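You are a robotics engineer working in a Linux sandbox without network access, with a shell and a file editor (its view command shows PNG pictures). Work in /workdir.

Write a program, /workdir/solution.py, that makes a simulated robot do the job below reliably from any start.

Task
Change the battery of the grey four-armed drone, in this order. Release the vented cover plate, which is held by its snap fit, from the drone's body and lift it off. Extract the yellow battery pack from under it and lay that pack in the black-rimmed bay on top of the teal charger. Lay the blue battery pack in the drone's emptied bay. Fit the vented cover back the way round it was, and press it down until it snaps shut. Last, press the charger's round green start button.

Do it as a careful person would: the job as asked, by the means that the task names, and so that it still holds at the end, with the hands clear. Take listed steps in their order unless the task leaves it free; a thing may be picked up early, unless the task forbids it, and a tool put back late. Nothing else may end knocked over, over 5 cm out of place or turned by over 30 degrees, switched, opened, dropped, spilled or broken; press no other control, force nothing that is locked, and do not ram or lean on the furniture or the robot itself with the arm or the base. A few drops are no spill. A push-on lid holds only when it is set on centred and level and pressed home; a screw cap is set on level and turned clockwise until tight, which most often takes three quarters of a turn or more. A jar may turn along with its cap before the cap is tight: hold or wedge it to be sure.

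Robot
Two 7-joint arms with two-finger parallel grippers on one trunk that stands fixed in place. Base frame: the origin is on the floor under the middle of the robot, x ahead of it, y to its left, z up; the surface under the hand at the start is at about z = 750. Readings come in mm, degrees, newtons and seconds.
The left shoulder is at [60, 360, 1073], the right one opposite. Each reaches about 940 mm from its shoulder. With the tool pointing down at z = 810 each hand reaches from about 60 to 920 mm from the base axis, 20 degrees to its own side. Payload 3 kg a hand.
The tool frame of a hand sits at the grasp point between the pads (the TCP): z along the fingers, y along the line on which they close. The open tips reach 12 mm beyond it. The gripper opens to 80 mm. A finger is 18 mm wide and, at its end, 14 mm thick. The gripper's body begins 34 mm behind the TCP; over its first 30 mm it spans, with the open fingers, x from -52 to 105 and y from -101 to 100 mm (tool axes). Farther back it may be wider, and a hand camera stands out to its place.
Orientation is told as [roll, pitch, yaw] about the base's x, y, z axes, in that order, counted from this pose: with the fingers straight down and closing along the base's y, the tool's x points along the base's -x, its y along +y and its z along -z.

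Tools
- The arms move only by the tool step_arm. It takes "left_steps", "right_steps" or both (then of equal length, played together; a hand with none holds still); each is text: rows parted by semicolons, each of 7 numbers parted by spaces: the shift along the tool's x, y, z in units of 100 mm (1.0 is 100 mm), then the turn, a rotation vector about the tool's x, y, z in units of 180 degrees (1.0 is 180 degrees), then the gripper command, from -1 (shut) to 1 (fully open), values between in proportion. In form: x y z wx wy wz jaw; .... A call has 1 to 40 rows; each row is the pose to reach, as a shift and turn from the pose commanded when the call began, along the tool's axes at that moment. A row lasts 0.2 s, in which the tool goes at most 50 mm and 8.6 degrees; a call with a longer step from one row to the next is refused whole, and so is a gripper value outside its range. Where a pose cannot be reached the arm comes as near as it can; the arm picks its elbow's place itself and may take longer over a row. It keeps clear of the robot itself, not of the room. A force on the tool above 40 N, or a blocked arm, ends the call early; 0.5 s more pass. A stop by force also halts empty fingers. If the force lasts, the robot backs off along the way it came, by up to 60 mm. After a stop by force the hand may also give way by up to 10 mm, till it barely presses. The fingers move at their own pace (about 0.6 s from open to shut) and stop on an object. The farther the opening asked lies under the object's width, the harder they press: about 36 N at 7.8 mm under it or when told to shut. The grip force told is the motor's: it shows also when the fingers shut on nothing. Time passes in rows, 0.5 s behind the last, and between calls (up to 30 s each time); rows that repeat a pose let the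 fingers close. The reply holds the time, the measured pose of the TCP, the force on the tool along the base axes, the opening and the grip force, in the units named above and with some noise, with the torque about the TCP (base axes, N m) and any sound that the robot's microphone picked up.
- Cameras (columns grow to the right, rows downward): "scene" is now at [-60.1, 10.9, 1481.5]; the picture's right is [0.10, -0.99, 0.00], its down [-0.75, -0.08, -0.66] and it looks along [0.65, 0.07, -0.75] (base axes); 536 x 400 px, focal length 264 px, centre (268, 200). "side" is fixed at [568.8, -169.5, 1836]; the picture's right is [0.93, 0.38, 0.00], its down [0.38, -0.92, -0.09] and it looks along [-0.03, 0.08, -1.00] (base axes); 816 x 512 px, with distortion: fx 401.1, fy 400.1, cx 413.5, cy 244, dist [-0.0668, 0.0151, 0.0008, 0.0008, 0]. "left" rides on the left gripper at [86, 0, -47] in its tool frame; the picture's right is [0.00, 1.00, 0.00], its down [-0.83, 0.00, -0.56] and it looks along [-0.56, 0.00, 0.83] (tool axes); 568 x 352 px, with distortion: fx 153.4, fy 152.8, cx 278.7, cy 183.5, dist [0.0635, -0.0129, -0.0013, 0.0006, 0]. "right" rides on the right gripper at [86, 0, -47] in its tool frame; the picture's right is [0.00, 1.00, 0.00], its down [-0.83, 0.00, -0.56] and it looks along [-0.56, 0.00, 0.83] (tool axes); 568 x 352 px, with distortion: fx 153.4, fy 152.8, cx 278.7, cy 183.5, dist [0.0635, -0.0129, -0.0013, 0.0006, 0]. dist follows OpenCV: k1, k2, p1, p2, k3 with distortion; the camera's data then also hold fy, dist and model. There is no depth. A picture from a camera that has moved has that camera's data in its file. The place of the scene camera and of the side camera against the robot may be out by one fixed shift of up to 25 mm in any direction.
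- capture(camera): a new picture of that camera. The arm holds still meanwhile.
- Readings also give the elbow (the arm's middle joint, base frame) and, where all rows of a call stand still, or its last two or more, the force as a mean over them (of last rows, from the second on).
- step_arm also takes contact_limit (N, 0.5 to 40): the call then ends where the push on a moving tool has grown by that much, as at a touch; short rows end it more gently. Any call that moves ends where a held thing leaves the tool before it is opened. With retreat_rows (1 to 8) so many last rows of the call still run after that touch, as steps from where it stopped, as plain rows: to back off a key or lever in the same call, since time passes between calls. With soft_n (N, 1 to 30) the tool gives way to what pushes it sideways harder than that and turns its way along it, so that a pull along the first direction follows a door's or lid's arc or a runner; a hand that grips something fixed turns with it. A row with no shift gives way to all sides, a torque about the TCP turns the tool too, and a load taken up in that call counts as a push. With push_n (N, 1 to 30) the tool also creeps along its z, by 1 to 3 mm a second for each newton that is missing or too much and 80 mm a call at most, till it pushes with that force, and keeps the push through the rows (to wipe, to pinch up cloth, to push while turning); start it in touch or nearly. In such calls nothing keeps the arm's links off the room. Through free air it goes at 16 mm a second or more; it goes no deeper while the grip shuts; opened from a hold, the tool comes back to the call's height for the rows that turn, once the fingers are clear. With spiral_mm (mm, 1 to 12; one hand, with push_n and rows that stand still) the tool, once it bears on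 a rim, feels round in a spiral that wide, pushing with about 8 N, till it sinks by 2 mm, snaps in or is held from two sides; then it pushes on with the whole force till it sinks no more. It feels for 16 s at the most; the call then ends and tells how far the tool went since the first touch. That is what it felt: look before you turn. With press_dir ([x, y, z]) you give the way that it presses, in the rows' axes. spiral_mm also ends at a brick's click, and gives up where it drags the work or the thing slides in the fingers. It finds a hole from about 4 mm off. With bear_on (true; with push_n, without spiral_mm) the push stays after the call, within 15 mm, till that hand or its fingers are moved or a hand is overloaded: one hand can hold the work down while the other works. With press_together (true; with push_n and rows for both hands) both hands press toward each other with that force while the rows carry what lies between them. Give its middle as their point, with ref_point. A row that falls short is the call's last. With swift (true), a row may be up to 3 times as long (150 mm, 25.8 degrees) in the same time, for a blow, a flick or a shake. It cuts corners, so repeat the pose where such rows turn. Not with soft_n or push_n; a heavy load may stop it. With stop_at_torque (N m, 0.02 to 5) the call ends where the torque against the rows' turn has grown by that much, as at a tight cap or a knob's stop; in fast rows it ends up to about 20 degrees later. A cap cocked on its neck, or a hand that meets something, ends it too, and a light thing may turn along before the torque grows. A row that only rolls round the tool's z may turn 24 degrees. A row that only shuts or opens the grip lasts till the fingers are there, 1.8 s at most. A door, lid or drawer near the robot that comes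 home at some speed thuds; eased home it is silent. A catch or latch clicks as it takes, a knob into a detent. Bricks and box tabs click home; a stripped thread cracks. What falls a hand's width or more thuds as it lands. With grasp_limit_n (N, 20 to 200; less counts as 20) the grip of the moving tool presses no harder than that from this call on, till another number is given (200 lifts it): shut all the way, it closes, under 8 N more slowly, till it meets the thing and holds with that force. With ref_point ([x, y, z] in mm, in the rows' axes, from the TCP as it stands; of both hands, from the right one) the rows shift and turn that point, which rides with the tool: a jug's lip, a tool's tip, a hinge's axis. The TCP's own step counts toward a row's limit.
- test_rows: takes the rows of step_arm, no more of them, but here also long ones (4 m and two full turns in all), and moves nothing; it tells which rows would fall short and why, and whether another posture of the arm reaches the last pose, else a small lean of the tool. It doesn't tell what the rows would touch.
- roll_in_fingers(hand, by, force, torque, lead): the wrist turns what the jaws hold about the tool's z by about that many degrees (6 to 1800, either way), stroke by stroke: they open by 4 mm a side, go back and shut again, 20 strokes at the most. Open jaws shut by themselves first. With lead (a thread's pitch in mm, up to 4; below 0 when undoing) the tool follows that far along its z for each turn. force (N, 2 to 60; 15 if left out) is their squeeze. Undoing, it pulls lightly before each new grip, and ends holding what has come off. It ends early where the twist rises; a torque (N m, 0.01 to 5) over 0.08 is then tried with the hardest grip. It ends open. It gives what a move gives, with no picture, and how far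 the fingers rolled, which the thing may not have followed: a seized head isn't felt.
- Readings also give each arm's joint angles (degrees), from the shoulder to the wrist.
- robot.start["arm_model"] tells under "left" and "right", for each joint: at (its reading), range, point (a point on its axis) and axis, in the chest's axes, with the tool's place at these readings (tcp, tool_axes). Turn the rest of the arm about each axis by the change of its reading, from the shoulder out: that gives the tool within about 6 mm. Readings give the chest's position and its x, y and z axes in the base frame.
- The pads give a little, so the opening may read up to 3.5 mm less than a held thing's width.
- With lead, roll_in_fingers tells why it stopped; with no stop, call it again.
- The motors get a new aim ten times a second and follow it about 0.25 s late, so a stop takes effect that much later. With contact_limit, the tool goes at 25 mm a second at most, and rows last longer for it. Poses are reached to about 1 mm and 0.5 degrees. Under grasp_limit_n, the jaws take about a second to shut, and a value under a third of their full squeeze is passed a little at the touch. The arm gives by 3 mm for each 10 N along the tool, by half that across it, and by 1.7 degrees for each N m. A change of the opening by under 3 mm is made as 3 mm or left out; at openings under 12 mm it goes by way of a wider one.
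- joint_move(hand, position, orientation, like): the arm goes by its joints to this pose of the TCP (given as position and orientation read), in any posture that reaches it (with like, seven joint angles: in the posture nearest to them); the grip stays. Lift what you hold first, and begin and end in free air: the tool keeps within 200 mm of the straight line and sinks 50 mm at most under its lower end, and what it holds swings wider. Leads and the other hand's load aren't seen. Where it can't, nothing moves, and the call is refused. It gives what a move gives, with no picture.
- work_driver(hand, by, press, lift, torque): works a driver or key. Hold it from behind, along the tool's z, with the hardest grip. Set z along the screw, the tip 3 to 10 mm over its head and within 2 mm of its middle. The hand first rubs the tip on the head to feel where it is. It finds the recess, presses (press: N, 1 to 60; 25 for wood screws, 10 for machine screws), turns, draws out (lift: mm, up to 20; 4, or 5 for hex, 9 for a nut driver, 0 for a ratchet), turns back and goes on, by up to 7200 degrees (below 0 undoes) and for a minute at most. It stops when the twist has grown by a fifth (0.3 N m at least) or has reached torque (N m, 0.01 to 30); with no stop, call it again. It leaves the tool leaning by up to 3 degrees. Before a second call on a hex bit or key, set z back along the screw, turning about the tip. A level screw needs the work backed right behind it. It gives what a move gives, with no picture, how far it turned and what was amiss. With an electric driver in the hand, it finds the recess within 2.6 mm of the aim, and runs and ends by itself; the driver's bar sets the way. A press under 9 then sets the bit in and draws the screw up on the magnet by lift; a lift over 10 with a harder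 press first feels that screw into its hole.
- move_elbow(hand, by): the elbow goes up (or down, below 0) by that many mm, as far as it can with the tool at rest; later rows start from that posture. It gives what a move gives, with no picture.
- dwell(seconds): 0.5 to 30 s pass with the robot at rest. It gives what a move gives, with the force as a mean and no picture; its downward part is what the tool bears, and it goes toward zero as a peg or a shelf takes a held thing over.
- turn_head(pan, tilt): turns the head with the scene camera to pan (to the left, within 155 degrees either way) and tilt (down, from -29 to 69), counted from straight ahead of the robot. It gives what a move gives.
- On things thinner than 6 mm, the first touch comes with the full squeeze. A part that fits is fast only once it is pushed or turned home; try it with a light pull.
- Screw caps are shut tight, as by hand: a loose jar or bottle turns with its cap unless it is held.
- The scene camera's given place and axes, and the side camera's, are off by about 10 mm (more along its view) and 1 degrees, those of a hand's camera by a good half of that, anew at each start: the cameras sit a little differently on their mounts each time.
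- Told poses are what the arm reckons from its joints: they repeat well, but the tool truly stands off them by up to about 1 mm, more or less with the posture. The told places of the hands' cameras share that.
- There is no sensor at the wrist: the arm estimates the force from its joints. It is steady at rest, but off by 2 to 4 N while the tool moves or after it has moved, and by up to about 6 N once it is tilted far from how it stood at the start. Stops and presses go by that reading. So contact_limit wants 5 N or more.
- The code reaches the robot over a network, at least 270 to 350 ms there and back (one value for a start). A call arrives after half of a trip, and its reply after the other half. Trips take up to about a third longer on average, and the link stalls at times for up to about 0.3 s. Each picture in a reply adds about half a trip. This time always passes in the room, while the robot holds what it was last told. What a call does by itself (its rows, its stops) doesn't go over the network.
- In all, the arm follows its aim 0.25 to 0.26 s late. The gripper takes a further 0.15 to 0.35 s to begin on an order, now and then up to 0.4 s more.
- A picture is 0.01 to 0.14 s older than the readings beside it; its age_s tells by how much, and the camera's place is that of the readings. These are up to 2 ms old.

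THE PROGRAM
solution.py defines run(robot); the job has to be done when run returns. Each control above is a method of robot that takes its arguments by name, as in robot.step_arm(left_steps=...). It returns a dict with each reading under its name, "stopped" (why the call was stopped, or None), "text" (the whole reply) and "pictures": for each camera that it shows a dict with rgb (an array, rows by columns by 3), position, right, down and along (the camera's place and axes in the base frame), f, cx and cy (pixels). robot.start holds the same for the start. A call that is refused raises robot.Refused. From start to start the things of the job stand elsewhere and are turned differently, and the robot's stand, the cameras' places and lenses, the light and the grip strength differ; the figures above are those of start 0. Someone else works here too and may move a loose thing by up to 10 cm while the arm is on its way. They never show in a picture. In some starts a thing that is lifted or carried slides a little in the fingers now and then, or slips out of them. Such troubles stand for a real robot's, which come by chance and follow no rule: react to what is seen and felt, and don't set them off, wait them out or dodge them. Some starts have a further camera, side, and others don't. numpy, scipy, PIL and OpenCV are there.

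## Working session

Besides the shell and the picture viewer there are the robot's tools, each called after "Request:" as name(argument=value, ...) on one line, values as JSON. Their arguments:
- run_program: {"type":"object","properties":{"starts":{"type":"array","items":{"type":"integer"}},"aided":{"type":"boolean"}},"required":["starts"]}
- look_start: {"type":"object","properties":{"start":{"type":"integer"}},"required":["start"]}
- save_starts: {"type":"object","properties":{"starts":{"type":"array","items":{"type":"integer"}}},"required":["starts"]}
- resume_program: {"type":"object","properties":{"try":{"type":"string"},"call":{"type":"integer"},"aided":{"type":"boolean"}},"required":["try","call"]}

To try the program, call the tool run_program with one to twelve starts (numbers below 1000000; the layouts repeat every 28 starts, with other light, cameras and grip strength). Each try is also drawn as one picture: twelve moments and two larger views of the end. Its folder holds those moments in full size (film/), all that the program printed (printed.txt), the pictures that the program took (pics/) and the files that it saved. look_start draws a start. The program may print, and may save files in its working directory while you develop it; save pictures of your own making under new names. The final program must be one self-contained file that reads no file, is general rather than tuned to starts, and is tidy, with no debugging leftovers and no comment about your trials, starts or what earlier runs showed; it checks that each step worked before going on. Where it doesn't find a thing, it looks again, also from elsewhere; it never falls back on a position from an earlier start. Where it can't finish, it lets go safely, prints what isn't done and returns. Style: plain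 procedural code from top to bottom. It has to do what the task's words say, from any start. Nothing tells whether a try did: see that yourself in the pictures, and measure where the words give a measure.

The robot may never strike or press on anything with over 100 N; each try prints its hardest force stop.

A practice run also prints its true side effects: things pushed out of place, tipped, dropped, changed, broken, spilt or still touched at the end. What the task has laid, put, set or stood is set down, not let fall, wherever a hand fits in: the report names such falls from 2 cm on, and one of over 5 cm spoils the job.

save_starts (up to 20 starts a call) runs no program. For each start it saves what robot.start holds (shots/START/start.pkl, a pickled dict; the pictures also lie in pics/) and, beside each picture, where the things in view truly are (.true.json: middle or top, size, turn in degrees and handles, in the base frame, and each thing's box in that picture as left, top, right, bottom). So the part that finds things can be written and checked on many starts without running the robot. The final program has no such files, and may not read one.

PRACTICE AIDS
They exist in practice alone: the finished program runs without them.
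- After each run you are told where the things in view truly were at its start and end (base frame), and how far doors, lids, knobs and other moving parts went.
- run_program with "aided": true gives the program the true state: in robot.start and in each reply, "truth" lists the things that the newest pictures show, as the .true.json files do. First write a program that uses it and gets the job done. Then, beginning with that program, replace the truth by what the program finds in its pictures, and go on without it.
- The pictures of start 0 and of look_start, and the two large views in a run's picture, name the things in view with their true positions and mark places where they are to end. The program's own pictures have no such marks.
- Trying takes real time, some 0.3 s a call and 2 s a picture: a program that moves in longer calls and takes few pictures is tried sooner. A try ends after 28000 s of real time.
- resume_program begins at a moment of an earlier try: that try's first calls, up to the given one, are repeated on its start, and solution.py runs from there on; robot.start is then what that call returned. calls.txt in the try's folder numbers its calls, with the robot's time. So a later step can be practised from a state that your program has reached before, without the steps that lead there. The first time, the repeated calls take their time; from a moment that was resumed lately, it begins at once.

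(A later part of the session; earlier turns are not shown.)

Request:
run_program(starts=[65,69,71,72,73,74,75,76,77,78], aided=true)

```text
start 65: the program ran to its end; ended at 273 s after 178 calls; force stops 0; side effects: none; picture: runs/051_start65/film.png
truly, at the start (base frame, mm): drone frame middle [365.0, 187.0, 780.0], turned -90.0 degrees; yellow battery pack middle [365.0, 169.0, 790.0], turned -90.0 degrees; charger bay top [812.0, -344.0, 780.0], turned -90.0 degrees; blue battery pack middle [466.0, -80.0, 760.0], turned 8.0 degrees; drone battery bay top [365.0, 169.0, 753.0], turned -102.0 degrees; charger start button middle [746.0, -420.0, 782.0], slid to -0.0 (shut 0.0, open 2.0); vented cover middle [369.0, 170.0, 796.0], turned -90.0 degrees; space key middle [565.0, 167.0, 755.0], slid to -0.0 (shut 0.0, open 1.0); left alt key middle [562.0, 236.0, 755.0], slid to -0.0 (shut 0.0, open 1.0); letter v key middle [582.0, 196.0, 756.0], slid to -0.0 (shut 0.0, open 1.0); letter c key middle [581.0, 214.0, 756.0], slid to -0.0 (shut 0.0, open 1.0); letter b key middle [582.0, 177.0, 756.0], slid to -0.0 (shut 0.0, open 1.0); function key middle [561.0, 262.0, 755.0], slid to -0.0 (shut 0.0, open 1.0); letter x key middle [580.0, 233.0, 756.0], slid to -0.0 (shut 0.0, open 1.0); letter n key middle [583.0, 159.0, 756.0], slid to -0.0 (shut 0.0, open 1.0); letter z key middle [580.0, 251.0, 756.0], slid to -0.0 (shut 0.0, open 1.0)
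truly, at the end (base frame, mm): drone frame middle [363.0, 186.0, 780.0], turned -89.0 degrees; yellow battery pack middle [812.0, -344.0, 790.0], turned -90.0 degrees; charger bay top [812.0, -344.0, 780.0], turned -90.0 degrees; blue battery pack middle [363.0, 169.0, 763.0], turned -101.0 degrees; drone battery bay top [364.0, 169.0, 753.0], turned -101.0 degrees; charger start button middle [746.0, -420.0, 782.0], slid to -0.0 (shut 0.0, open 2.0); brushless motor middle [498.0, -332.0, 762.0], turned -70.0 degrees; brushless motor middle [512.0, -381.0, 762.0], turned -25.0 degrees; brushless motor middle [549.0, -334.0, 762.0], turned 60.0 degrees; brushless motor middle [531.0, -426.0, 762.0], turned -170.0 degrees; orange propeller middle [505.0, -475.0, 753.0], turned -62.0 degrees; steel parts dish middle [638.0, -400.0, 771.0], turned -90.0 degrees; insulating tape middle [632.0, -225.0, 759.0], turned -90.0 degrees; red printed clip middle [430.0, 485.0, 763.0], turned -90.0 degrees; spare drone shell middle [422.0, 489.0, 765.0], turned -90.0 degrees; orange propeller middle [523.0, -523.0, 753.0], turned 13.0 degrees
truly, parts that move: charger start button slides from 0 (shut) to 2 (open) mm: -0 at the start, -0 to 1.8 on the way, -0 at the end; space key slides from 0 (shut) to 1 (open) mm: -0 at the start, -0 to -0 on the way, -0 at the end; left alt key slides from 0 (shut) to 1 (open) mm: -0 at the start, -0 to -0 on the way, -0 at the end; letter v key slides from 0 (shut) to 1 (open) mm: -0 at the start, -0 to -0 on the way, -0 at the end; letter c key slides from 0 (shut) to 1 (open) mm: -0 at the start, -0 to -0 on the way, -0 at the end; letter b key slides from 0 (shut) to 1 (open) mm: -0 at the start, -0 to -0 on the way, -0 at the end;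 function key slides from 0 (shut) to 1 (open) mm: -0 at the start, -0 to -0 on the way, -0 at the end; letter x key slides from 0 (shut) to 1 (open) mm: -0 at the start, -0 to -0 on the way, -0 at the end
Trying to lay the yellow pack in the charger: the yellow pack slipped out of the fingers.
The battery is changed and the charger started.

start 69: the program ran to its end; ended at 306 s after 189 calls; force stops 0; side effects: none; picture: runs/051_start69/film.png
truly, at the start (base frame, mm): drone frame middle [365.0, 137.0, 780.0], turned -90.0 degrees; yellow battery pack middle [365.0, 119.0, 790.0], turned -90.0 degrees; charger bay top [812.0, -394.0, 780.0], turned -90.0 degrees; blue battery pack middle [368.0, -227.0, 760.0], turned 112.0 degrees; drone battery bay top [365.0, 119.0, 753.0], turned -102.0 degrees; charger start button middle [746.0, -470.0, 782.0], slid to -0.0 (shut 0.0, open 2.0); lid middle [728.0, 293.0, 848.0], turned -115.0 degrees; pocket notebook middle [749.0, 259.0, 821.0], turned -88.0 degrees; desktop computer middle [823.0, 38.0, 1091.0], turned -88.0 degrees; computer power button middle [785.0, -29.0, 897.0], slid to -0.0 (shut 0.0, open 2.0); brushless motor middle [498.0, -382.0, 762.0], turned -70.0 degrees; f three key middle [656.0, 177.0, 760.0], slid to -0.0 (shut 0.0, open 1.0); f four key middle [656.0, 159.0, 760.0], slid to -0.0 (shut 0.0, open 1.0); f two key middle [655.0, 196.0, 760.0], slid to -0.0 (shut 0.0, open 1.0); f five key middle [657.0, 133.0, 760.0], slid to -0.0 (shut 0.0, open 1.0); four key middle [634.0, 171.0, 759.0], slid to -0.0 (shut 0.0, open 1.0)
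truly, at the end (base frame, mm): drone frame middle [364.0, 137.0, 780.0], turned -90.0 degrees; yellow battery pack middle [812.0, -394.0, 790.0], turned -90.0 degrees; charger bay top [812.0, -394.0, 780.0], turned -90.0 degrees; blue battery pack middle [363.0, 119.0, 763.0], turned -103.0 degrees; charger start button middle [746.0, -470.0, 782.0], slid to -0.0 (shut 0.0, open 2.0); brushless motor middle [498.0, -382.0, 762.0], turned -70.0 degrees; brushless motor middle [512.0, -431.0, 762.0], turned -25.0 degrees; brushless motor middle [549.0, -384.0, 762.0], turned 60.0 degrees; brushless motor middle [531.0, -476.0, 762.0], turned -170.0 degrees; orange propeller middle [505.0, -525.0, 753.0], turned -62.0 degrees; steel parts dish middle [638.0, -450.0, 771.0], turned -90.0 degrees; insulating tape middle [632.0, -275.0, 759.0], turned -90.0 degrees; printed socket block middle [398.0, 465.0, 767.0], turned -90.0 degrees; red printed clip middle [430.0, 435.0, 763.0], turned -90.0 degrees; spare drone shell middle [421.0, 440.0, 765.0], turned -90.0 degrees; grey printed clip middle [414.0, 453.0, 762.0], turned -90.0 degrees
truly, parts that move: charger start button slides from 0 (shut) to 2 (open) mm: -0 at the start, -0 to 1.5 on the way, -0 at the end; computer power button slides from 0 (shut) to 2 (open) mm: -0 at the start, -0 to -0 on the way, -0 at the end; f three key slides from 0 (shut) to 1 (open) mm: -0 at the start, -0 to -0 on the way, -0 at the end; f four key slides from 0 (shut) to 1 (open) mm: -0 at the start, -0 to -0 on the way, -0 at the end; f two key slides from 0 (shut) to 1 (open) mm: -0 at the start, -0 to -0 on the way, -0 at the end; f five key slides from 0 (shut) to 1 (open) mm: -0 at the start, -0 to -0 on the way, -0 at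 the end; four key slides from 0 (shut) to 1 (open) mm: -0 at the start, -0 to -0 on the way, -0 at the end; space key slides from 0 (shut) to 1 (open) mm: -0 at the start, -0 to -0 on the way, -0 at the end
Trying to lay the yellow pack in the charger: the yellow pack slipped out of the fingers.
The battery is changed and the charger started.

start 71: the program ran to its end; ended at 349 s after 219 calls; force stops 0; side effects: none; picture: runs/051_start71/film.png
truly, at the start (base frame, mm): drone frame middle [365.0, 187.0, 780.0], turned -90.0 degrees; yellow battery pack middle [365.0, 169.0, 790.0], turned -90.0 degrees; charger bay top [812.0, -344.0, 780.0], turned -90.0 degrees; blue battery pack middle [353.0, -269.0, 760.0], turned 89.0 degrees; drone battery bay top [365.0, 169.0, 753.0], turned -102.0 degrees; charger start button middle [746.0, -420.0, 782.0], slid to -0.0 (shut 0.0, open 2.0); space key middle [565.0, 167.0, 755.0], slid to -0.0 (shut 0.0, open 1.0); right alt key middle [567.0, 98.0, 755.0], slid to -0.0 (shut 0.0, open 1.0); letter m key middle [584.0, 140.0, 756.0], slid to -0.0 (shut 0.0, open 1.0); comma key middle [584.0, 122.0, 756.0], slid to -0.0 (shut 0.0, open 1.0); letter n key middle [583.0, 159.0, 756.0], slid to -0.0 (shut 0.0, open 1.0); dot key middle [585.0, 104.0, 756.0], slid to -0.0 (shut 0.0, open 1.0); vented cover middle [369.0, 170.0, 796.0], turned -90.0 degrees; letter b key middle [582.0, 177.0, 756.0], slid to -0.0 (shut 0.0, open 1.0); menu key middle [568.0, 73.0, 755.0], slid to -0.0 (shut 0.0, open 1.0); letter k key middle [602.0, 132.0, 757.0], slid to -0.0 (shut 0.0, open 1.0)
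truly, at the end (base frame, mm): drone frame middle [365.0, 187.0, 780.0], turned -90.0 degrees; yellow battery pack middle [812.0, -344.0, 790.0], turned -90.0 degrees; charger bay top [812.0, -344.0, 780.0], turned -90.0 degrees; blue battery pack middle [364.0, 168.0, 763.0], turned -103.0 degrees; drone battery bay top [365.0, 170.0, 753.0], turned -103.0 degrees; charger start button middle [746.0, -420.0, 782.0], slid to -0.0 (shut 0.0, open 2.0); brushless motor middle [498.0, -332.0, 762.0], turned -70.0 degrees; brushless motor middle [512.0, -381.0, 762.0], turned -25.0 degrees; brushless motor middle [549.0, -334.0, 762.0], turned 60.0 degrees; brushless motor middle [531.0, -426.0, 762.0], turned -170.0 degrees; orange propeller middle [505.0, -475.0, 753.0], turned -62.0 degrees; steel parts dish middle [638.0, -400.0, 771.0], turned -90.0 degrees; insulating tape middle [632.0, -225.0, 759.0], turned -90.0 degrees; red printed clip middle [430.0, 485.0, 763.0], turned -90.0 degrees; spare drone shell middle [422.0, 489.0, 765.0], turned -90.0 degrees; printed socket block middle [398.0, 515.0, 767.0], turned -90.0 degrees
truly, parts that move: charger start button slides from 0 (shut) to 2 (open) mm: -0 at the start, -0 to 1.2 on the way, -0 at the end; space key slides from 0 (shut) to 1 (open) mm: -0 at the start, -0 to -0 on the way, -0 at the end; right alt key slides from 0 (shut) to 1 (open) mm: -0 at the start, -0 to -0 on the way, -0 at the end; letter m key slides from 0 (shut) to 1 (open) mm: -0 at the start, -0 to -0 on the way, -0 at the end; comma key slides from 0 (shut) to 1 (open) mm: -0 at the start, -0 to -0 on the way, -0 at the end; letter n key slides from 0 (shut) to 1 (open) mm: -0 at the start, -0 to -0 on the way, -0 at the end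; dot key slides from 0 (shut) to 1 (open) mm: -0 at the start, -0 to -0 on the way, -0 at the end; letter b key slides from 0 (shut) to 1 (open) mm: -0 at the start, -0 to -0 on the way, -0 at the end
Trying to snap the cover back on: the cover slipped out of the fingers.
The battery is changed and the charger started.

start 72: the program ran to its end; ended at 253 s after 162 calls; force stops 0; side effects: none; picture: runs/051_start72/film.png
truly, at the start (base frame, mm): drone frame middle [415.0, 187.0, 780.0], turned -90.0 degrees; yellow battery pack middle [415.0, 169.0, 790.0], turned -90.0 degrees; charger bay top [862.0, -344.0, 780.0], turned -90.0 degrees; blue battery pack middle [386.0, 17.0, 760.0], turned -43.0 degrees; drone battery bay top [415.0, 169.0, 753.0], turned -102.0 degrees; charger start button middle [796.0, -420.0, 782.0], slid to -0.0 (shut 0.0, open 2.0); lid middle [779.0, 343.0, 848.0], turned -115.0 degrees; function key middle [611.0, 262.0, 755.0], slid to -0.0 (shut 0.0, open 1.0); left control key middle [610.0, 287.0, 755.0], slid to -0.0 (shut 0.0, open 1.0); pipe key middle [629.0, 269.0, 756.0], slid to -0.0 (shut 0.0, open 1.0); left alt key middle [612.0, 236.0, 755.0], slid to -0.0 (shut 0.0, open 1.0); letter z key middle [630.0, 251.0, 756.0], slid to -0.0 (shut 0.0, open 1.0); left shift key middle [628.0, 290.0, 756.0], slid to -0.0 (shut 0.0, open 1.0); letter x key middle [630.0, 233.0, 756.0], slid to -0.0 (shut 0.0, open 1.0); letter a key middle [647.0, 261.0, 757.0], slid to -0.0 (shut 0.0, open 1.0); brushless motor middle [599.0, -334.0, 762.0], turned 60.0 degrees
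truly, at the end (base frame, mm): drone frame middle [415.0, 186.0, 780.0], turned -89.0 degrees; yellow battery pack middle [862.0, -345.0, 790.0], turned -90.0 degrees; charger bay top [862.0, -344.0, 780.0], turned -90.0 degrees; blue battery pack middle [416.0, 168.0, 763.0], turned -101.0 degrees; charger start button middle [796.0, -420.0, 782.0], slid to -0.0 (shut 0.0, open 2.0); brushless motor middle [548.0, -332.0, 762.0], turned -70.0 degrees; brushless motor middle [562.0, -381.0, 762.0], turned -25.0 degrees; brushless motor middle [599.0, -334.0, 762.0], turned 60.0 degrees; brushless motor middle [581.0, -426.0, 762.0], turned -170.0 degrees; orange propeller middle [555.0, -475.0, 753.0], turned -62.0 degrees; steel parts dish middle [688.0, -400.0, 771.0], turned -90.0 degrees; insulating tape middle [682.0, -225.0, 759.0], turned -90.0 degrees; printed socket block middle [448.0, 515.0, 767.0], turned -90.0 degrees; spare drone shell middle [472.0, 489.0, 765.0], turned -90.0 degrees; red printed clip middle [480.0, 485.0, 763.0], turned -90.0 degrees; grey printed clip middle [464.0, 503.0, 762.0], turned -90.0 degrees
truly, parts that move: charger start button slides from 0 (shut) to 2 (open) mm: -0 at the start, -0 to 1.6 on the way, -0 at the end; function key slides from 0 (shut) to 1 (open) mm: -0 at the start, -0 to -0 on the way, -0 at the end; left control key slides from 0 (shut) to 1 (open) mm: -0 at the start, -0 to -0 on the way, -0 at the end; pipe key slides from 0 (shut) to 1 (open) mm: -0 at the start, -0 to -0 on the way, -0 at the end; left alt key slides from 0 (shut) to 1 (open) mm: -0 at the start, -0 to -0 on the way, -0 at the end; letter z key slides from 0 (shut) to 1 (open) mm: -0 at the start, -0 to -0 on the way, -0 at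 the end; left shift key slides from 0 (shut) to 1 (open) mm: -0 at the start, -0 to -0 on the way, -0 at the end; letter x key slides from 0 (shut) to 1 (open) mm: -0 at the start, -0 to -0 on the way, -0 at the end
The battery is changed and the charger started.

start 73: the program ran to its end; ended at 277 s after 174 calls; force stops 0; side effects: none; picture: runs/051_start73/film.png
truly, at the start (base frame, mm): drone frame middle [365.0, 187.0, 780.0], turned -90.0 degrees; yellow battery pack middle [365.0, 169.0, 790.0], turned -90.0 degrees; charger bay top [812.0, -344.0, 780.0], turned -90.0 degrees; blue battery pack middle [293.0, -195.0, 760.0], turned -27.0 degrees; drone battery bay top [365.0, 169.0, 753.0], turned -102.0 degrees; charger start button middle [746.0, -420.0, 782.0], slid to -0.0 (shut 0.0, open 2.0); desktop computer middle [823.0, 88.0, 1091.0], turned -88.0 degrees; computer power button middle [785.0, 21.0, 897.0], slid to -0.0 (shut 0.0, open 2.0); earbud case lid middle [755.0, 60.0, 815.0], turned to -0.0 degrees (shut 0.0, open 110.0); earbud case middle [755.0, 38.0, 815.0], turned -88.0 degrees; monitor riser middle [803.0, 87.0, 819.0], turned -88.0 degrees; f nine key middle [660.0, 102.0, 760.0], slid to -0.0 (shut 0.0, open 1.0); f eight key middle [659.0, 128.0, 760.0], slid to -0.0 (shut 0.0, open 1.0); zero key middle [639.0, 110.0, 759.0], slid to -0.0 (shut 0.0, open 1.0); f ten key middle [661.0, 83.0, 760.0], slid to -0.0 (shut 0.0, open 1.0); nine key middle [638.0, 129.0, 759.0], slid to -0.0 (shut 0.0, open 1.0)
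truly, at the end (base frame, mm): drone frame middle [363.0, 186.0, 780.0], turned -89.0 degrees; yellow battery pack middle [812.0, -343.0, 790.0], turned -90.0 degrees; charger bay top [812.0, -344.0, 780.0], turned -90.0 degrees; blue battery pack middle [364.0, 170.0, 763.0], turned -101.0 degrees; drone battery bay top [364.0, 169.0, 753.0], turned -101.0 degrees; charger start button middle [746.0, -420.0, 782.0], slid to -0.0 (shut 0.0, open 2.0); brushless motor middle [498.0, -332.0, 762.0], turned -70.0 degrees; brushless motor middle [512.0, -381.0, 762.0], turned -25.0 degrees; brushless motor middle [549.0, -334.0, 762.0], turned 60.0 degrees; brushless motor middle [531.0, -426.0, 762.0], turned -170.0 degrees; orange propeller middle [505.0, -475.0, 753.0], turned -62.0 degrees; steel parts dish middle [638.0, -400.0, 771.0], turned -90.0 degrees; insulating tape middle [632.0, -225.0, 759.0], turned -90.0 degrees; spare drone shell middle [421.0, 490.0, 765.0], turned -90.0 degrees; orange propeller middle [523.0, -523.0, 753.0], turned 13.0 degrees; nylon belt pouch middle [526.0, 436.0, 766.0], turned -56.0 degrees
truly, parts that move: charger start button slides from 0 (shut) to 2 (open) mm: -0 at the start, -0 to 1.3 on the way, -0 at the end; computer power button slides from 0 (shut) to 2 (open) mm: -0 at the start, -0 to -0 on the way, -0 at the end; earbud case lid turns from 0 (shut) to 110 (open) degrees: -0 at the start, -0 to -0 on the way, -0 at the end; f nine key slides from 0 (shut) to 1 (open) mm: -0 at the start, -0 to -0 on the way, -0 at the end; f eight key slides from 0 (shut) to 1 (open) mm: -0 at the start, -0 to -0 on the way, -0 at the end; zero key slides from 0 (shut) to 1 (open) mm: -0 at the start, -0 to -0 on the way, -0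 at the end; f ten key slides from 0 (shut) to 1 (open) mm: -0 at the start, -0 to -0 on the way, -0 at the end; nine key slides from 0 (shut) to 1 (open) mm: -0 at the start, -0 to -0 on the way, -0 at the end
The battery is changed and the charger started.

start 74: the program ran to its end; ended at 430 s after 206 calls; force stops 0; side effects: none; picture: runs/051_start74/film.png
truly, at the start (base frame, mm): drone frame middle [365.0, 187.0, 780.0], turned -90.0 degrees; yellow battery pack middle [365.0, 169.0, 790.0], turned -90.0 degrees; charger bay top [812.0, -344.0, 780.0], turned -90.0 degrees; blue battery pack middle [300.0, -201.0, 760.0], turned -48.0 degrees; drone battery bay top [365.0, 169.0, 753.0], turned -102.0 degrees; charger start button middle [746.0, -420.0, 782.0], slid to -0.0 (shut 0.0, open 2.0); right alt key middle [567.0, 98.0, 755.0], slid to -0.0 (shut 0.0, open 1.0); comma key middle [584.0, 122.0, 756.0], slid to -0.0 (shut 0.0, open 1.0); space key middle [565.0, 167.0, 755.0], slid to -0.0 (shut 0.0, open 1.0); letter m key middle [584.0, 141.0, 756.0], slid to -0.0 (shut 0.0, open 1.0); dot key middle [585.0, 104.0, 756.0], slid to -0.0 (shut 0.0, open 1.0); menu key middle [568.0, 73.0, 755.0], slid to -0.0 (shut 0.0, open 1.0); letter n key middle [583.0, 159.0, 756.0], slid to -0.0 (shut 0.0, open 1.0); vented cover middle [369.0, 171.0, 796.0], turned -90.0 degrees; slash key middle [586.0, 85.0, 756.0], slid to -0.0 (shut 0.0, open 1.0); letter k key middle [602.0, 132.0, 757.0], slid to -0.0 (shut 0.0, open 1.0)
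truly, at the end (base frame, mm): drone frame middle [365.0, 187.0, 780.0], turned -90.0 degrees; yellow battery pack middle [365.0, 169.0, 790.0], turned -90.0 degrees; charger bay top [812.0, -344.0, 780.0], turned -90.0 degrees; blue battery pack middle [300.0, -201.0, 760.0], turned -48.0 degrees; drone battery bay top [365.0, 169.0, 753.0], turned -102.0 degrees; charger start button middle [746.0, -420.0, 782.0], slid to -0.0 (shut 0.0, open 2.0); vented cover middle [369.0, 171.0, 796.0], turned -90.0 degrees; keypad point key middle [574.0, -80.0, 755.0], slid to -0.0 (shut 0.0, open 1.0); keypad enter key middle [584.0, -99.0, 756.0], slid to -0.0 (shut 0.0, open 1.0); wireless mouse middle [614.0, -143.0, 765.0], turned -87.0 degrees; keypad zero key middle [573.0, -53.0, 755.0], slid to -0.0 (shut 0.0, open 1.0); keypad three key middle [592.0, -80.0, 756.0], slid to -0.0 (shut 0.0, open 1.0); keypad two key middle [591.0, -61.0, 756.0], slid to -0.0 (shut 0.0, open 1.0); brushless motor middle [498.0, -332.0, 762.0], turned -70.0 degrees; keypad plus key middle [611.0, -98.0, 757.0], slid to -0.0 (shut 0.0, open 1.0); keypad six key middle [610.0, -79.0, 757.0], slid to -0.0 (shut 0.0, open 1.0)
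truly, parts that move: charger start button slides from 0 (shut) to 2 (open) mm: -0 at the start, -0 to -0 on the way, -0 at the end; right alt key slides from 0 (shut) to 1 (open) mm: -0 at the start, -0 to -0 on the way, -0 at the end; comma key slides from 0 (shut) to 1 (open) mm: -0 at the start, -0 to -0 on the way, -0 at the end; space key slides from 0 (shut) to 1 (open) mm: -0 at the start, -0 to -0 on the way, -0 at the end; letter m key slides from 0 (shut) to 1 (open) mm: -0 at the start, -0 to -0 on the way, -0 at the end; dot key slides from 0 (shut) to 1 (open) mm: -0 at the start, -0 to -0 on the way, -0 at the end; menu key slides from 0 (shut) to 1 (open) mm: -0 at the start, -0 to -0 on the way, -0 at the end; letter n key slides from 0 (shut) to 1 (open) mm: -0 at the start, -0 to -0 on the way, -0 at the end
Trying to find the drone: the two hands don't see the drone in the same place.
Trying to find the drone: the two hands don't see the drone in the same place.
Trying to find the drone: the two hands don't see the drone in the same place.
Trying to find the drone: the two hands don't see the drone in the same place.
Trying to find the drone: the two hands don't see the drone in the same place.
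Trying to find the drone: the two hands don't see the drone in the same place.
Trying to find the drone: the two hands don't see the drone in the same place.
Trying to find the drone: the two hands don't see the drone in the same place.
Not done: find the drone; release the cover and lift it off; lay the yellow pack in the charger; lay the blue pack in the drone; snap the cover back on; press the start button; draw the hand back.

start 75: the program ran to its end; ended at 279 s after 178 calls; force stops 0; side effects: none; picture: runs/051_start75/film.png
truly, at the start (base frame, mm): drone frame middle [365.0, 137.0, 780.0], turned -90.0 degrees; yellow battery pack middle [365.0, 119.0, 790.0], turned -90.0 degrees; charger bay top [812.0, -394.0, 780.0], turned -90.0 degrees; blue battery pack middle [419.0, -343.0, 760.0], turned -172.0 degrees; drone battery bay top [365.0, 119.0, 753.0], turned -102.0 degrees; charger start button middle [746.0, -470.0, 782.0], slid to -0.0 (shut 0.0, open 2.0); vented cover middle [369.0, 121.0, 796.0], turned -90.0 degrees; brushless motor middle [498.0, -382.0, 762.0], turned -70.0 degrees; brushless motor middle [549.0, -384.0, 762.0], turned 60.0 degrees; brushless motor middle [512.0, -431.0, 762.0], turned -25.0 degrees; brushless motor middle [531.0, -476.0, 762.0], turned -170.0 degrees; right alt key middle [567.0, 48.0, 755.0], slid to -0.0 (shut 0.0, open 1.0); menu key middle [568.0, 23.0, 755.0], slid to -0.0 (shut 0.0, open 1.0); insulating tape middle [632.0, -275.0, 759.0], turned -90.0 degrees; right control key middle [569.0, -2.0, 755.0], slid to -0.0 (shut 0.0, open 1.0); space key middle [565.0, 117.0, 755.0], slid to -0.0 (shut 0.0, open 1.0)
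truly, at the end (base frame, mm): drone frame middle [364.0, 137.0, 780.0], turned -90.0 degrees; yellow battery pack middle [812.0, -394.0, 790.0], turned -90.0 degrees; charger bay top [812.0, -394.0, 780.0], turned -90.0 degrees; blue battery pack middle [364.0, 119.0, 763.0], turned -102.0 degrees; drone battery bay top [364.0, 120.0, 753.0], turned -102.0 degrees; charger start button middle [746.0, -470.0, 782.0], slid to -0.0 (shut 0.0, open 2.0); brushless motor middle [498.0, -382.0, 762.0], turned -70.0 degrees; brushless motor middle [512.0, -431.0, 762.0], turned -25.0 degrees; brushless motor middle [549.0, -384.0, 762.0], turned 60.0 degrees; brushless motor middle [531.0, -476.0, 762.0], turned -170.0 degrees; orange propeller middle [505.0, -525.0, 753.0], turned -62.0 degrees; steel parts dish middle [638.0, -450.0, 771.0], turned -90.0 degrees; insulating tape middle [632.0, -275.0, 759.0], turned -90.0 degrees; printed socket block middle [398.0, 465.0, 767.0], turned -90.0 degrees; red printed clip middle [430.0, 435.0, 763.0], turned -90.0 degrees; spare drone shell middle [421.0, 440.0, 765.0], turned -90.0 degrees
truly, parts that move: charger start button slides from 0 (shut) to 2 (open) mm: -0 at the start, -0 to 1.7 on the way, -0 at the end; right alt key slides from 0 (shut) to 1 (open) mm: -0 at the start, -0 to -0 on the way, -0 at the end; menu key slides from 0 (shut) to 1 (open) mm: -0 at the start, -0 to -0 on the way, -0 at the end; right control key slides from 0 (shut) to 1 (open) mm: -0 at the start, -0 to -0 on the way, -0 at the end; space key slides from 0 (shut) to 1 (open) mm: -0 at the start, -0 to -0 on the way, -0 at the end; pouch flap turns from 93 (shut) to 0 (open) degrees: -0 at the start, -0 to -0 on the way, -0 at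 the end; letter n key slides from 0 (shut) to 1 (open) mm: -0 at the start, -0 to -0 on the way, -0 at the end; left alt key slides from 0 (shut) to 1 (open) mm: -0 at the start, -0 to -0 on the way, -0 at the end
The battery is changed and the charger started.

start 76: the program ran to its end; ended at 299 s after 169 calls; force stops 0; side effects: none; picture: runs/051_start76/film.png
truly, at the start (base frame, mm): drone frame middle [365.0, 137.0, 780.0], turned -90.0 degrees; yellow battery pack middle [365.0, 119.0, 790.0], turned -90.0 degrees; charger bay top [812.0, -394.0, 780.0], turned -90.0 degrees; blue battery pack middle [367.0, -95.0, 760.0], turned 122.0 degrees; drone battery bay top [365.0, 119.0, 753.0], turned -102.0 degrees; charger start button middle [746.0, -470.0, 782.0], slid to -0.0 (shut 0.0, open 2.0); lid middle [729.0, 293.0, 848.0], turned -115.0 degrees; pocket notebook middle [749.0, 259.0, 821.0], turned -88.0 degrees; desktop computer middle [823.0, 37.0, 1091.0], turned -88.0 degrees; flux bottle middle [729.0, 293.0, 801.0], turned -115.0 degrees; f one key middle [654.0, 214.0, 760.0], slid to -0.0 (shut 0.0, open 1.0); f two key middle [655.0, 196.0, 760.0], slid to -0.0 (shut 0.0, open 1.0); f three key middle [656.0, 177.0, 760.0], slid to -0.0 (shut 0.0, open 1.0); escape key middle [653.0, 245.0, 760.0], slid to -0.0 (shut 0.0, open 1.0); two key middle [633.0, 208.0, 759.0], slid to -0.0 (shut 0.0, open 1.0); three key middle [634.0, 189.0, 759.0], slid to -0.0 (shut 0.0, open 1.0)
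truly, at the end (base frame, mm): drone frame middle [363.0, 136.0, 780.0], turned -90.0 degrees; yellow battery pack middle [812.0, -394.0, 790.0], turned -90.0 degrees; charger bay top [812.0, -394.0, 780.0], turned -90.0 degrees; blue battery pack middle [363.0, 118.0, 763.0], turned -102.0 degrees; drone battery bay top [363.0, 118.0, 753.0], turned -102.0 degrees; charger start button middle [746.0, -470.0, 782.0], slid to -0.0 (shut 0.0, open 2.0); brushless motor middle [498.0, -382.0, 762.0], turned -70.0 degrees; brushless motor middle [512.0, -431.0, 762.0], turned -25.0 degrees; brushless motor middle [549.0, -384.0, 762.0], turned 60.0 degrees; brushless motor middle [531.0, -476.0, 762.0], turned -170.0 degrees; orange propeller middle [505.0, -525.0, 753.0], turned -62.0 degrees; steel parts dish middle [638.0, -450.0, 771.0], turned -90.0 degrees; insulating tape middle [632.0, -275.0, 759.0], turned -90.0 degrees; spare drone shell middle [422.0, 439.0, 765.0], turned -90.0 degrees; orange propeller middle [523.0, -573.0, 753.0], turned 13.0 degrees; small screwdriver middle [366.0, 476.0, 754.0], turned -103.0 degrees
truly, parts that move: charger start button slides from 0 (shut) to 2 (open) mm: -0 at the start, -0 to 1.8 on the way, -0 at the end; f one key slides from 0 (shut) to 1 (open) mm: -0 at the start, -0 to -0 on the way, -0 at the end; f two key slides from 0 (shut) to 1 (open) mm: -0 at the start, -0 to -0 on the way, -0 at the end; f three key slides from 0 (shut) to 1 (open) mm: -0 at the start, -0 to -0 on the way, -0 at the end; escape key slides from 0 (shut) to 1 (open) mm: -0 at the start, -0 to -0 on the way, -0 at the end; two key slides from 0 (shut) to 1 (open) mm: -0 at the start, -0 to -0 on the way, -0 at the end; three key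 slides from 0 (shut) to 1 (open) mm: -0 at the start, -0 to -0 on the way, -0 at the end; pouch flap turns from 93 (shut) to 0 (open) degrees: -0 at the start, -0 to -0 on the way, -0 at the end
The battery is changed and the charger started.

start 77: the program ran to its end; ended at 558 s after 197 calls; force stops 1, the hardest at 40 N; side effects: none; picture: runs/051_start77/film.png
truly, at the start (base frame, mm): drone frame middle [365.0, 187.0, 780.0], turned -90.0 degrees; yellow battery pack middle [365.0, 169.0, 790.0], turned -90.0 degrees; charger bay top [812.0, -344.0, 780.0], turned -90.0 degrees; blue battery pack middle [342.0, -260.0, 760.0], turned -178.0 degrees; drone battery bay top [365.0, 169.0, 753.0], turned -102.0 degrees; charger start button middle [746.0, -420.0, 782.0], slid to -0.0 (shut 0.0, open 2.0); desktop computer middle [823.0, 88.0, 1091.0], turned -88.0 degrees; computer power button middle [785.0, 21.0, 897.0], slid to -0.0 (shut 0.0, open 2.0); earbud case lid middle [755.0, 60.0, 815.0], turned to -0.0 degrees (shut 0.0, open 110.0); monitor riser middle [803.0, 87.0, 819.0], turned -88.0 degrees; earbud case middle [755.0, 38.0, 815.0], turned -88.0 degrees; brushless motor middle [512.0, -381.0, 762.0], turned -25.0 degrees; brushless motor middle [549.0, -334.0, 762.0], turned 60.0 degrees; brushless motor middle [498.0, -332.0, 762.0], turned -70.0 degrees; brushless motor middle [531.0, -426.0, 762.0], turned -170.0 degrees; f eight key middle [659.0, 128.0, 760.0], slid to -0.0 (shut 0.0, open 1.0)
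truly, at the end (base frame, mm): drone frame middle [363.0, 187.0, 780.0], turned -89.0 degrees; yellow battery pack middle [361.0, 169.0, 766.0], turned -100.0 degrees; charger bay top [812.0, -344.0, 780.0], turned -90.0 degrees; blue battery pack middle [342.0, -260.0, 760.0], turned -178.0 degrees; drone battery bay top [364.0, 169.0, 753.0], turned -102.0 degrees; charger start button middle [746.0, -420.0, 782.0], slid to -0.0 (shut 0.0, open 2.0); vented cover middle [384.0, 396.0, 758.0], turned -91.0 degrees; spare drone shell middle [421.0, 490.0, 765.0], turned -90.0 degrees; red printed clip middle [430.0, 485.0, 763.0], turned -90.0 degrees; grey printed clip middle [414.0, 503.0, 762.0], turned -90.0 degrees; printed socket block middle [398.0, 515.0, 767.0], turned -90.0 degrees; plastic spatula middle [278.0, 522.0, 761.0], turned 91.0 degrees; nylon belt pouch middle [526.0, 436.0, 766.0], turned -56.0 degrees; small screwdriver middle [365.0, 526.0, 754.0], turned -103.0 degrees; pouch flap middle [568.0, 372.0, 769.0], turned to -0.0 degrees (shut 93.0, open 0.0); jumper wire bag middle [517.0, 503.0, 751.0], turned -90.0 degrees
truly, parts that move: charger start button slides from 0 (shut) to 2 (open) mm: -0 at the start, -0 to -0 on the way, -0 at the end; computer power button slides from 0 (shut) to 2 (open) mm: -0 at the start, -0 to -0 on the way, -0 at the end; earbud case lid turns from 0 (shut) to 110 (open) degrees: -0 at the start, -0 to -0 on the way, -0 at the end; f eight key slides from 0 (shut) to 1 (open) mm: -0 at the start, -0 to -0 on the way, -0 at the end; space key slides from 0 (shut) to 1 (open) mm: -0 at the start, -0 to -0 on the way, -0 at the end; right alt key slides from 0 (shut) to 1 (open) mm: -0 at the start, -0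 to -0 on the way, -0 at the end; left alt key slides from 0 (shut) to 1 (open) mm: -0 at the start, -0 to -0 on the way, -0 at the end; letter n key slides from 0 (shut) to 1 (open) mm: -0 at the start, -0 to -0 on the way, -0 at the end
Trying to lay the yellow pack in the charger: the yellow pack slipped out of the fingers.
Trying to lay the yellow pack in the charger: there is no room for the fingers round the yellow pack.
Trying to lay the yellow pack in the charger: there is no room for the fingers round the yellow pack.
Trying to lay the yellow pack in the charger: the yellow pack isn't where it was a moment ago.
Trying to lay the yellow pack in the charger: the yellow pack isn't where it was a moment ago.
Trying to lay the yellow pack in the charger: the yellow pack isn't where it was a moment ago.
Trying to lay the yellow pack in the charger: there is no room for the fingers round the yellow pack.
Trying to lay the yellow pack in the charger: the yellow pack isn't where it was a moment ago.
Not done: lay the yellow pack in the charger; lay the blue pack in the drone; snap the cover back on; press the start button; draw the hand back.

start 78: the program ran to its end; ended at 274 s after 173 calls; force stops 0; side effects: none; picture: runs/051_start78/film.png
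truly, at the start (base frame, mm): drone frame middle [415.0, 187.0, 780.0], turned -90.0 degrees; yellow battery pack middle [415.0, 169.0, 790.0], turned -90.0 degrees; charger bay top [862.0, -344.0, 780.0], turned -90.0 degrees; blue battery pack middle [394.0, -300.0, 760.0], turned -46.0 degrees; drone battery bay top [415.0, 169.0, 753.0], turned -102.0 degrees; charger start button middle [796.0, -420.0, 782.0], slid to -0.0 (shut 0.0, open 2.0); brushless motor middle [562.0, -381.0, 762.0], turned -25.0 degrees; brushless motor middle [581.0, -426.0, 762.0], turned -170.0 degrees; brushless motor middle [548.0, -332.0, 762.0], turned -70.0 degrees; brushless motor middle [599.0, -334.0, 762.0], turned 60.0 degrees; right alt key middle [617.0, 98.0, 755.0], slid to -0.0 (shut 0.0, open 1.0); comma key middle [634.0, 122.0, 756.0], slid to -0.0 (shut 0.0, open 1.0); dot key middle [635.0, 104.0, 756.0], slid to -0.0 (shut 0.0, open 1.0); letter m key middle [634.0, 140.0, 756.0], slid to -0.0 (shut 0.0, open 1.0); slash key middle [636.0, 85.0, 756.0], slid to -0.0 (shut 0.0, open 1.0); menu key middle [618.0, 73.0, 755.0], slid to -0.0 (shut 0.0, open 1.0)
truly, at the end (base frame, mm): drone frame middle [413.0, 187.0, 780.0], turned -89.0 degrees; yellow battery pack middle [862.0, -345.0, 790.0], turned -90.0 degrees; charger bay top [862.0, -344.0, 780.0], turned -90.0 degrees; blue battery pack middle [414.0, 169.0, 763.0], turned -101.0 degrees; drone battery bay top [413.0, 169.0, 753.0], turned -101.0 degrees; charger start button middle [796.0, -420.0, 782.0], slid to -0.0 (shut 0.0, open 2.0); brushless motor middle [548.0, -332.0, 762.0], turned -70.0 degrees; brushless motor middle [562.0, -381.0, 762.0], turned -25.0 degrees; brushless motor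 middle [599.0, -334.0, 762.0], turned 60.0 degrees; brushless motor middle [581.0, -426.0, 762.0], turned -170.0 degrees; orange propeller middle [555.0, -475.0, 753.0], turned -62.0 degrees; steel parts dish middle [688.0, -400.0, 771.0], turned -90.0 degrees; insulating tape middle [682.0, -225.0, 759.0], turned -90.0 degrees; printed socket block middle [448.0, 515.0, 767.0], turned -90.0 degrees; spare drone shell middle [472.0, 489.0, 765.0], turned -90.0 degrees; red printed clip middle [480.0, 485.0, 763.0], turned -90.0 degrees
truly, parts that move: charger start button slides from 0 (shut) to 2 (open) mm: -0 at the start, -0 to 1.5 on the way, -0 at the end; right alt key slides from 0 (shut) to 1 (open) mm: -0 at the start, -0 to -0 on the way, -0 at the end; comma key slides from 0 (shut) to 1 (open) mm: -0 at the start, -0 to -0 on the way, -0 at the end; dot key slides from 0 (shut) to 1 (open) mm: -0 at the start, -0 to -0 on the way, -0 at the end; letter m key slides from 0 (shut) to 1 (open) mm: -0 at the start, -0 to -0 on the way, -0 at the end; slash key slides from 0 (shut) to 1 (open) mm: -0 at the start, -0 to -0 on the way, -0 at the end; menu key slides from 0 (shut) to 1 (open) mm: -0 at the start, -0 to -0 on the way, -0 at the end; space key slides from 0 (shut) to 1 (open) mm: -0 at the start, -0 to -0 on the way, -0 at the end
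Trying to lay the yellow pack in the charger: the yellow pack slipped out of the fingers.
The battery is changed and the charger started.
```

```bash
cd /workdir; python3 dev/c.py 051 74 '== find the drone' 40; wc -l dev/p*.py
```

```text
== find the drone @3
5 scene #1 y[365,169,790] -90 t0 b[300,-201,760] -48 t0 d[365,169,753] -102 t
 spot(drone) -> [ 384. 164. 804. 0. 0. -100.] 1.7s
7 R 411 163 905.1|0 0 0  o80.0  
8 right #2 v[369,171,796] -90 t0
10 R 427 176 848.8|-0 30 -0  o80.0  
11 right #3
13 R 367 224 843.2|0 -0 85  o80.0  
14 right #4
16 R 314 179 843.9|0 0 170  o80.0  
17 right #5
 study_drone(right) -> [ 364.1 169.8 802.8 0. 0. -101.5] 50.5s
19 R 432 -151 871.6|0 -1 100  o80.0  
21 L 390 170 904.0|0 0 0  o80.0  
22 left #6
24 L 429 161 849.5|0 30 -0 F-1,-4,2 o80.0  
25 left #7
27 L 314 155 845.4|0 0 -175  o80.0  
28 left #8
 study_drone(left) -> None 33.1s
!! the two hands don't see the drone in the same place
== find the drone @28
30 L 420 430 999.2|0 0 0  o80.0  
32 R 390 169 903.9|-0 -0 -0  o80.0  
33 right #9
35 R 427 175 849.4|0 30 1  o80.0  
36 right #10
38 R 367 225 845.2|-0 0 85  o80.0  
39 right #11
41 R 314 178 845.1|0 -0 170  o80.0  
42 right #12
 study_drone(right) -> [ 364.2 169.6 804. 0. 0. -101.2] 49.9s
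44 R 434 -150 873.5|-0 -0 100  o80.0  
46 L 390 170 905.2|0 0 0  o80.0  
47 left #13
49 L 429 159 848.7|0 30 0 F-2,-4,1 o80.0  
50 left #14
52 L 315 156 844.6|0 0 -175  o80.0  
53 left #15
 study_drone(left) -> None 37.4s
   86 dev/p0.py
  259 dev/p1.py
  213 dev/p2.py
  584 dev/p3.py
 1142 total
```

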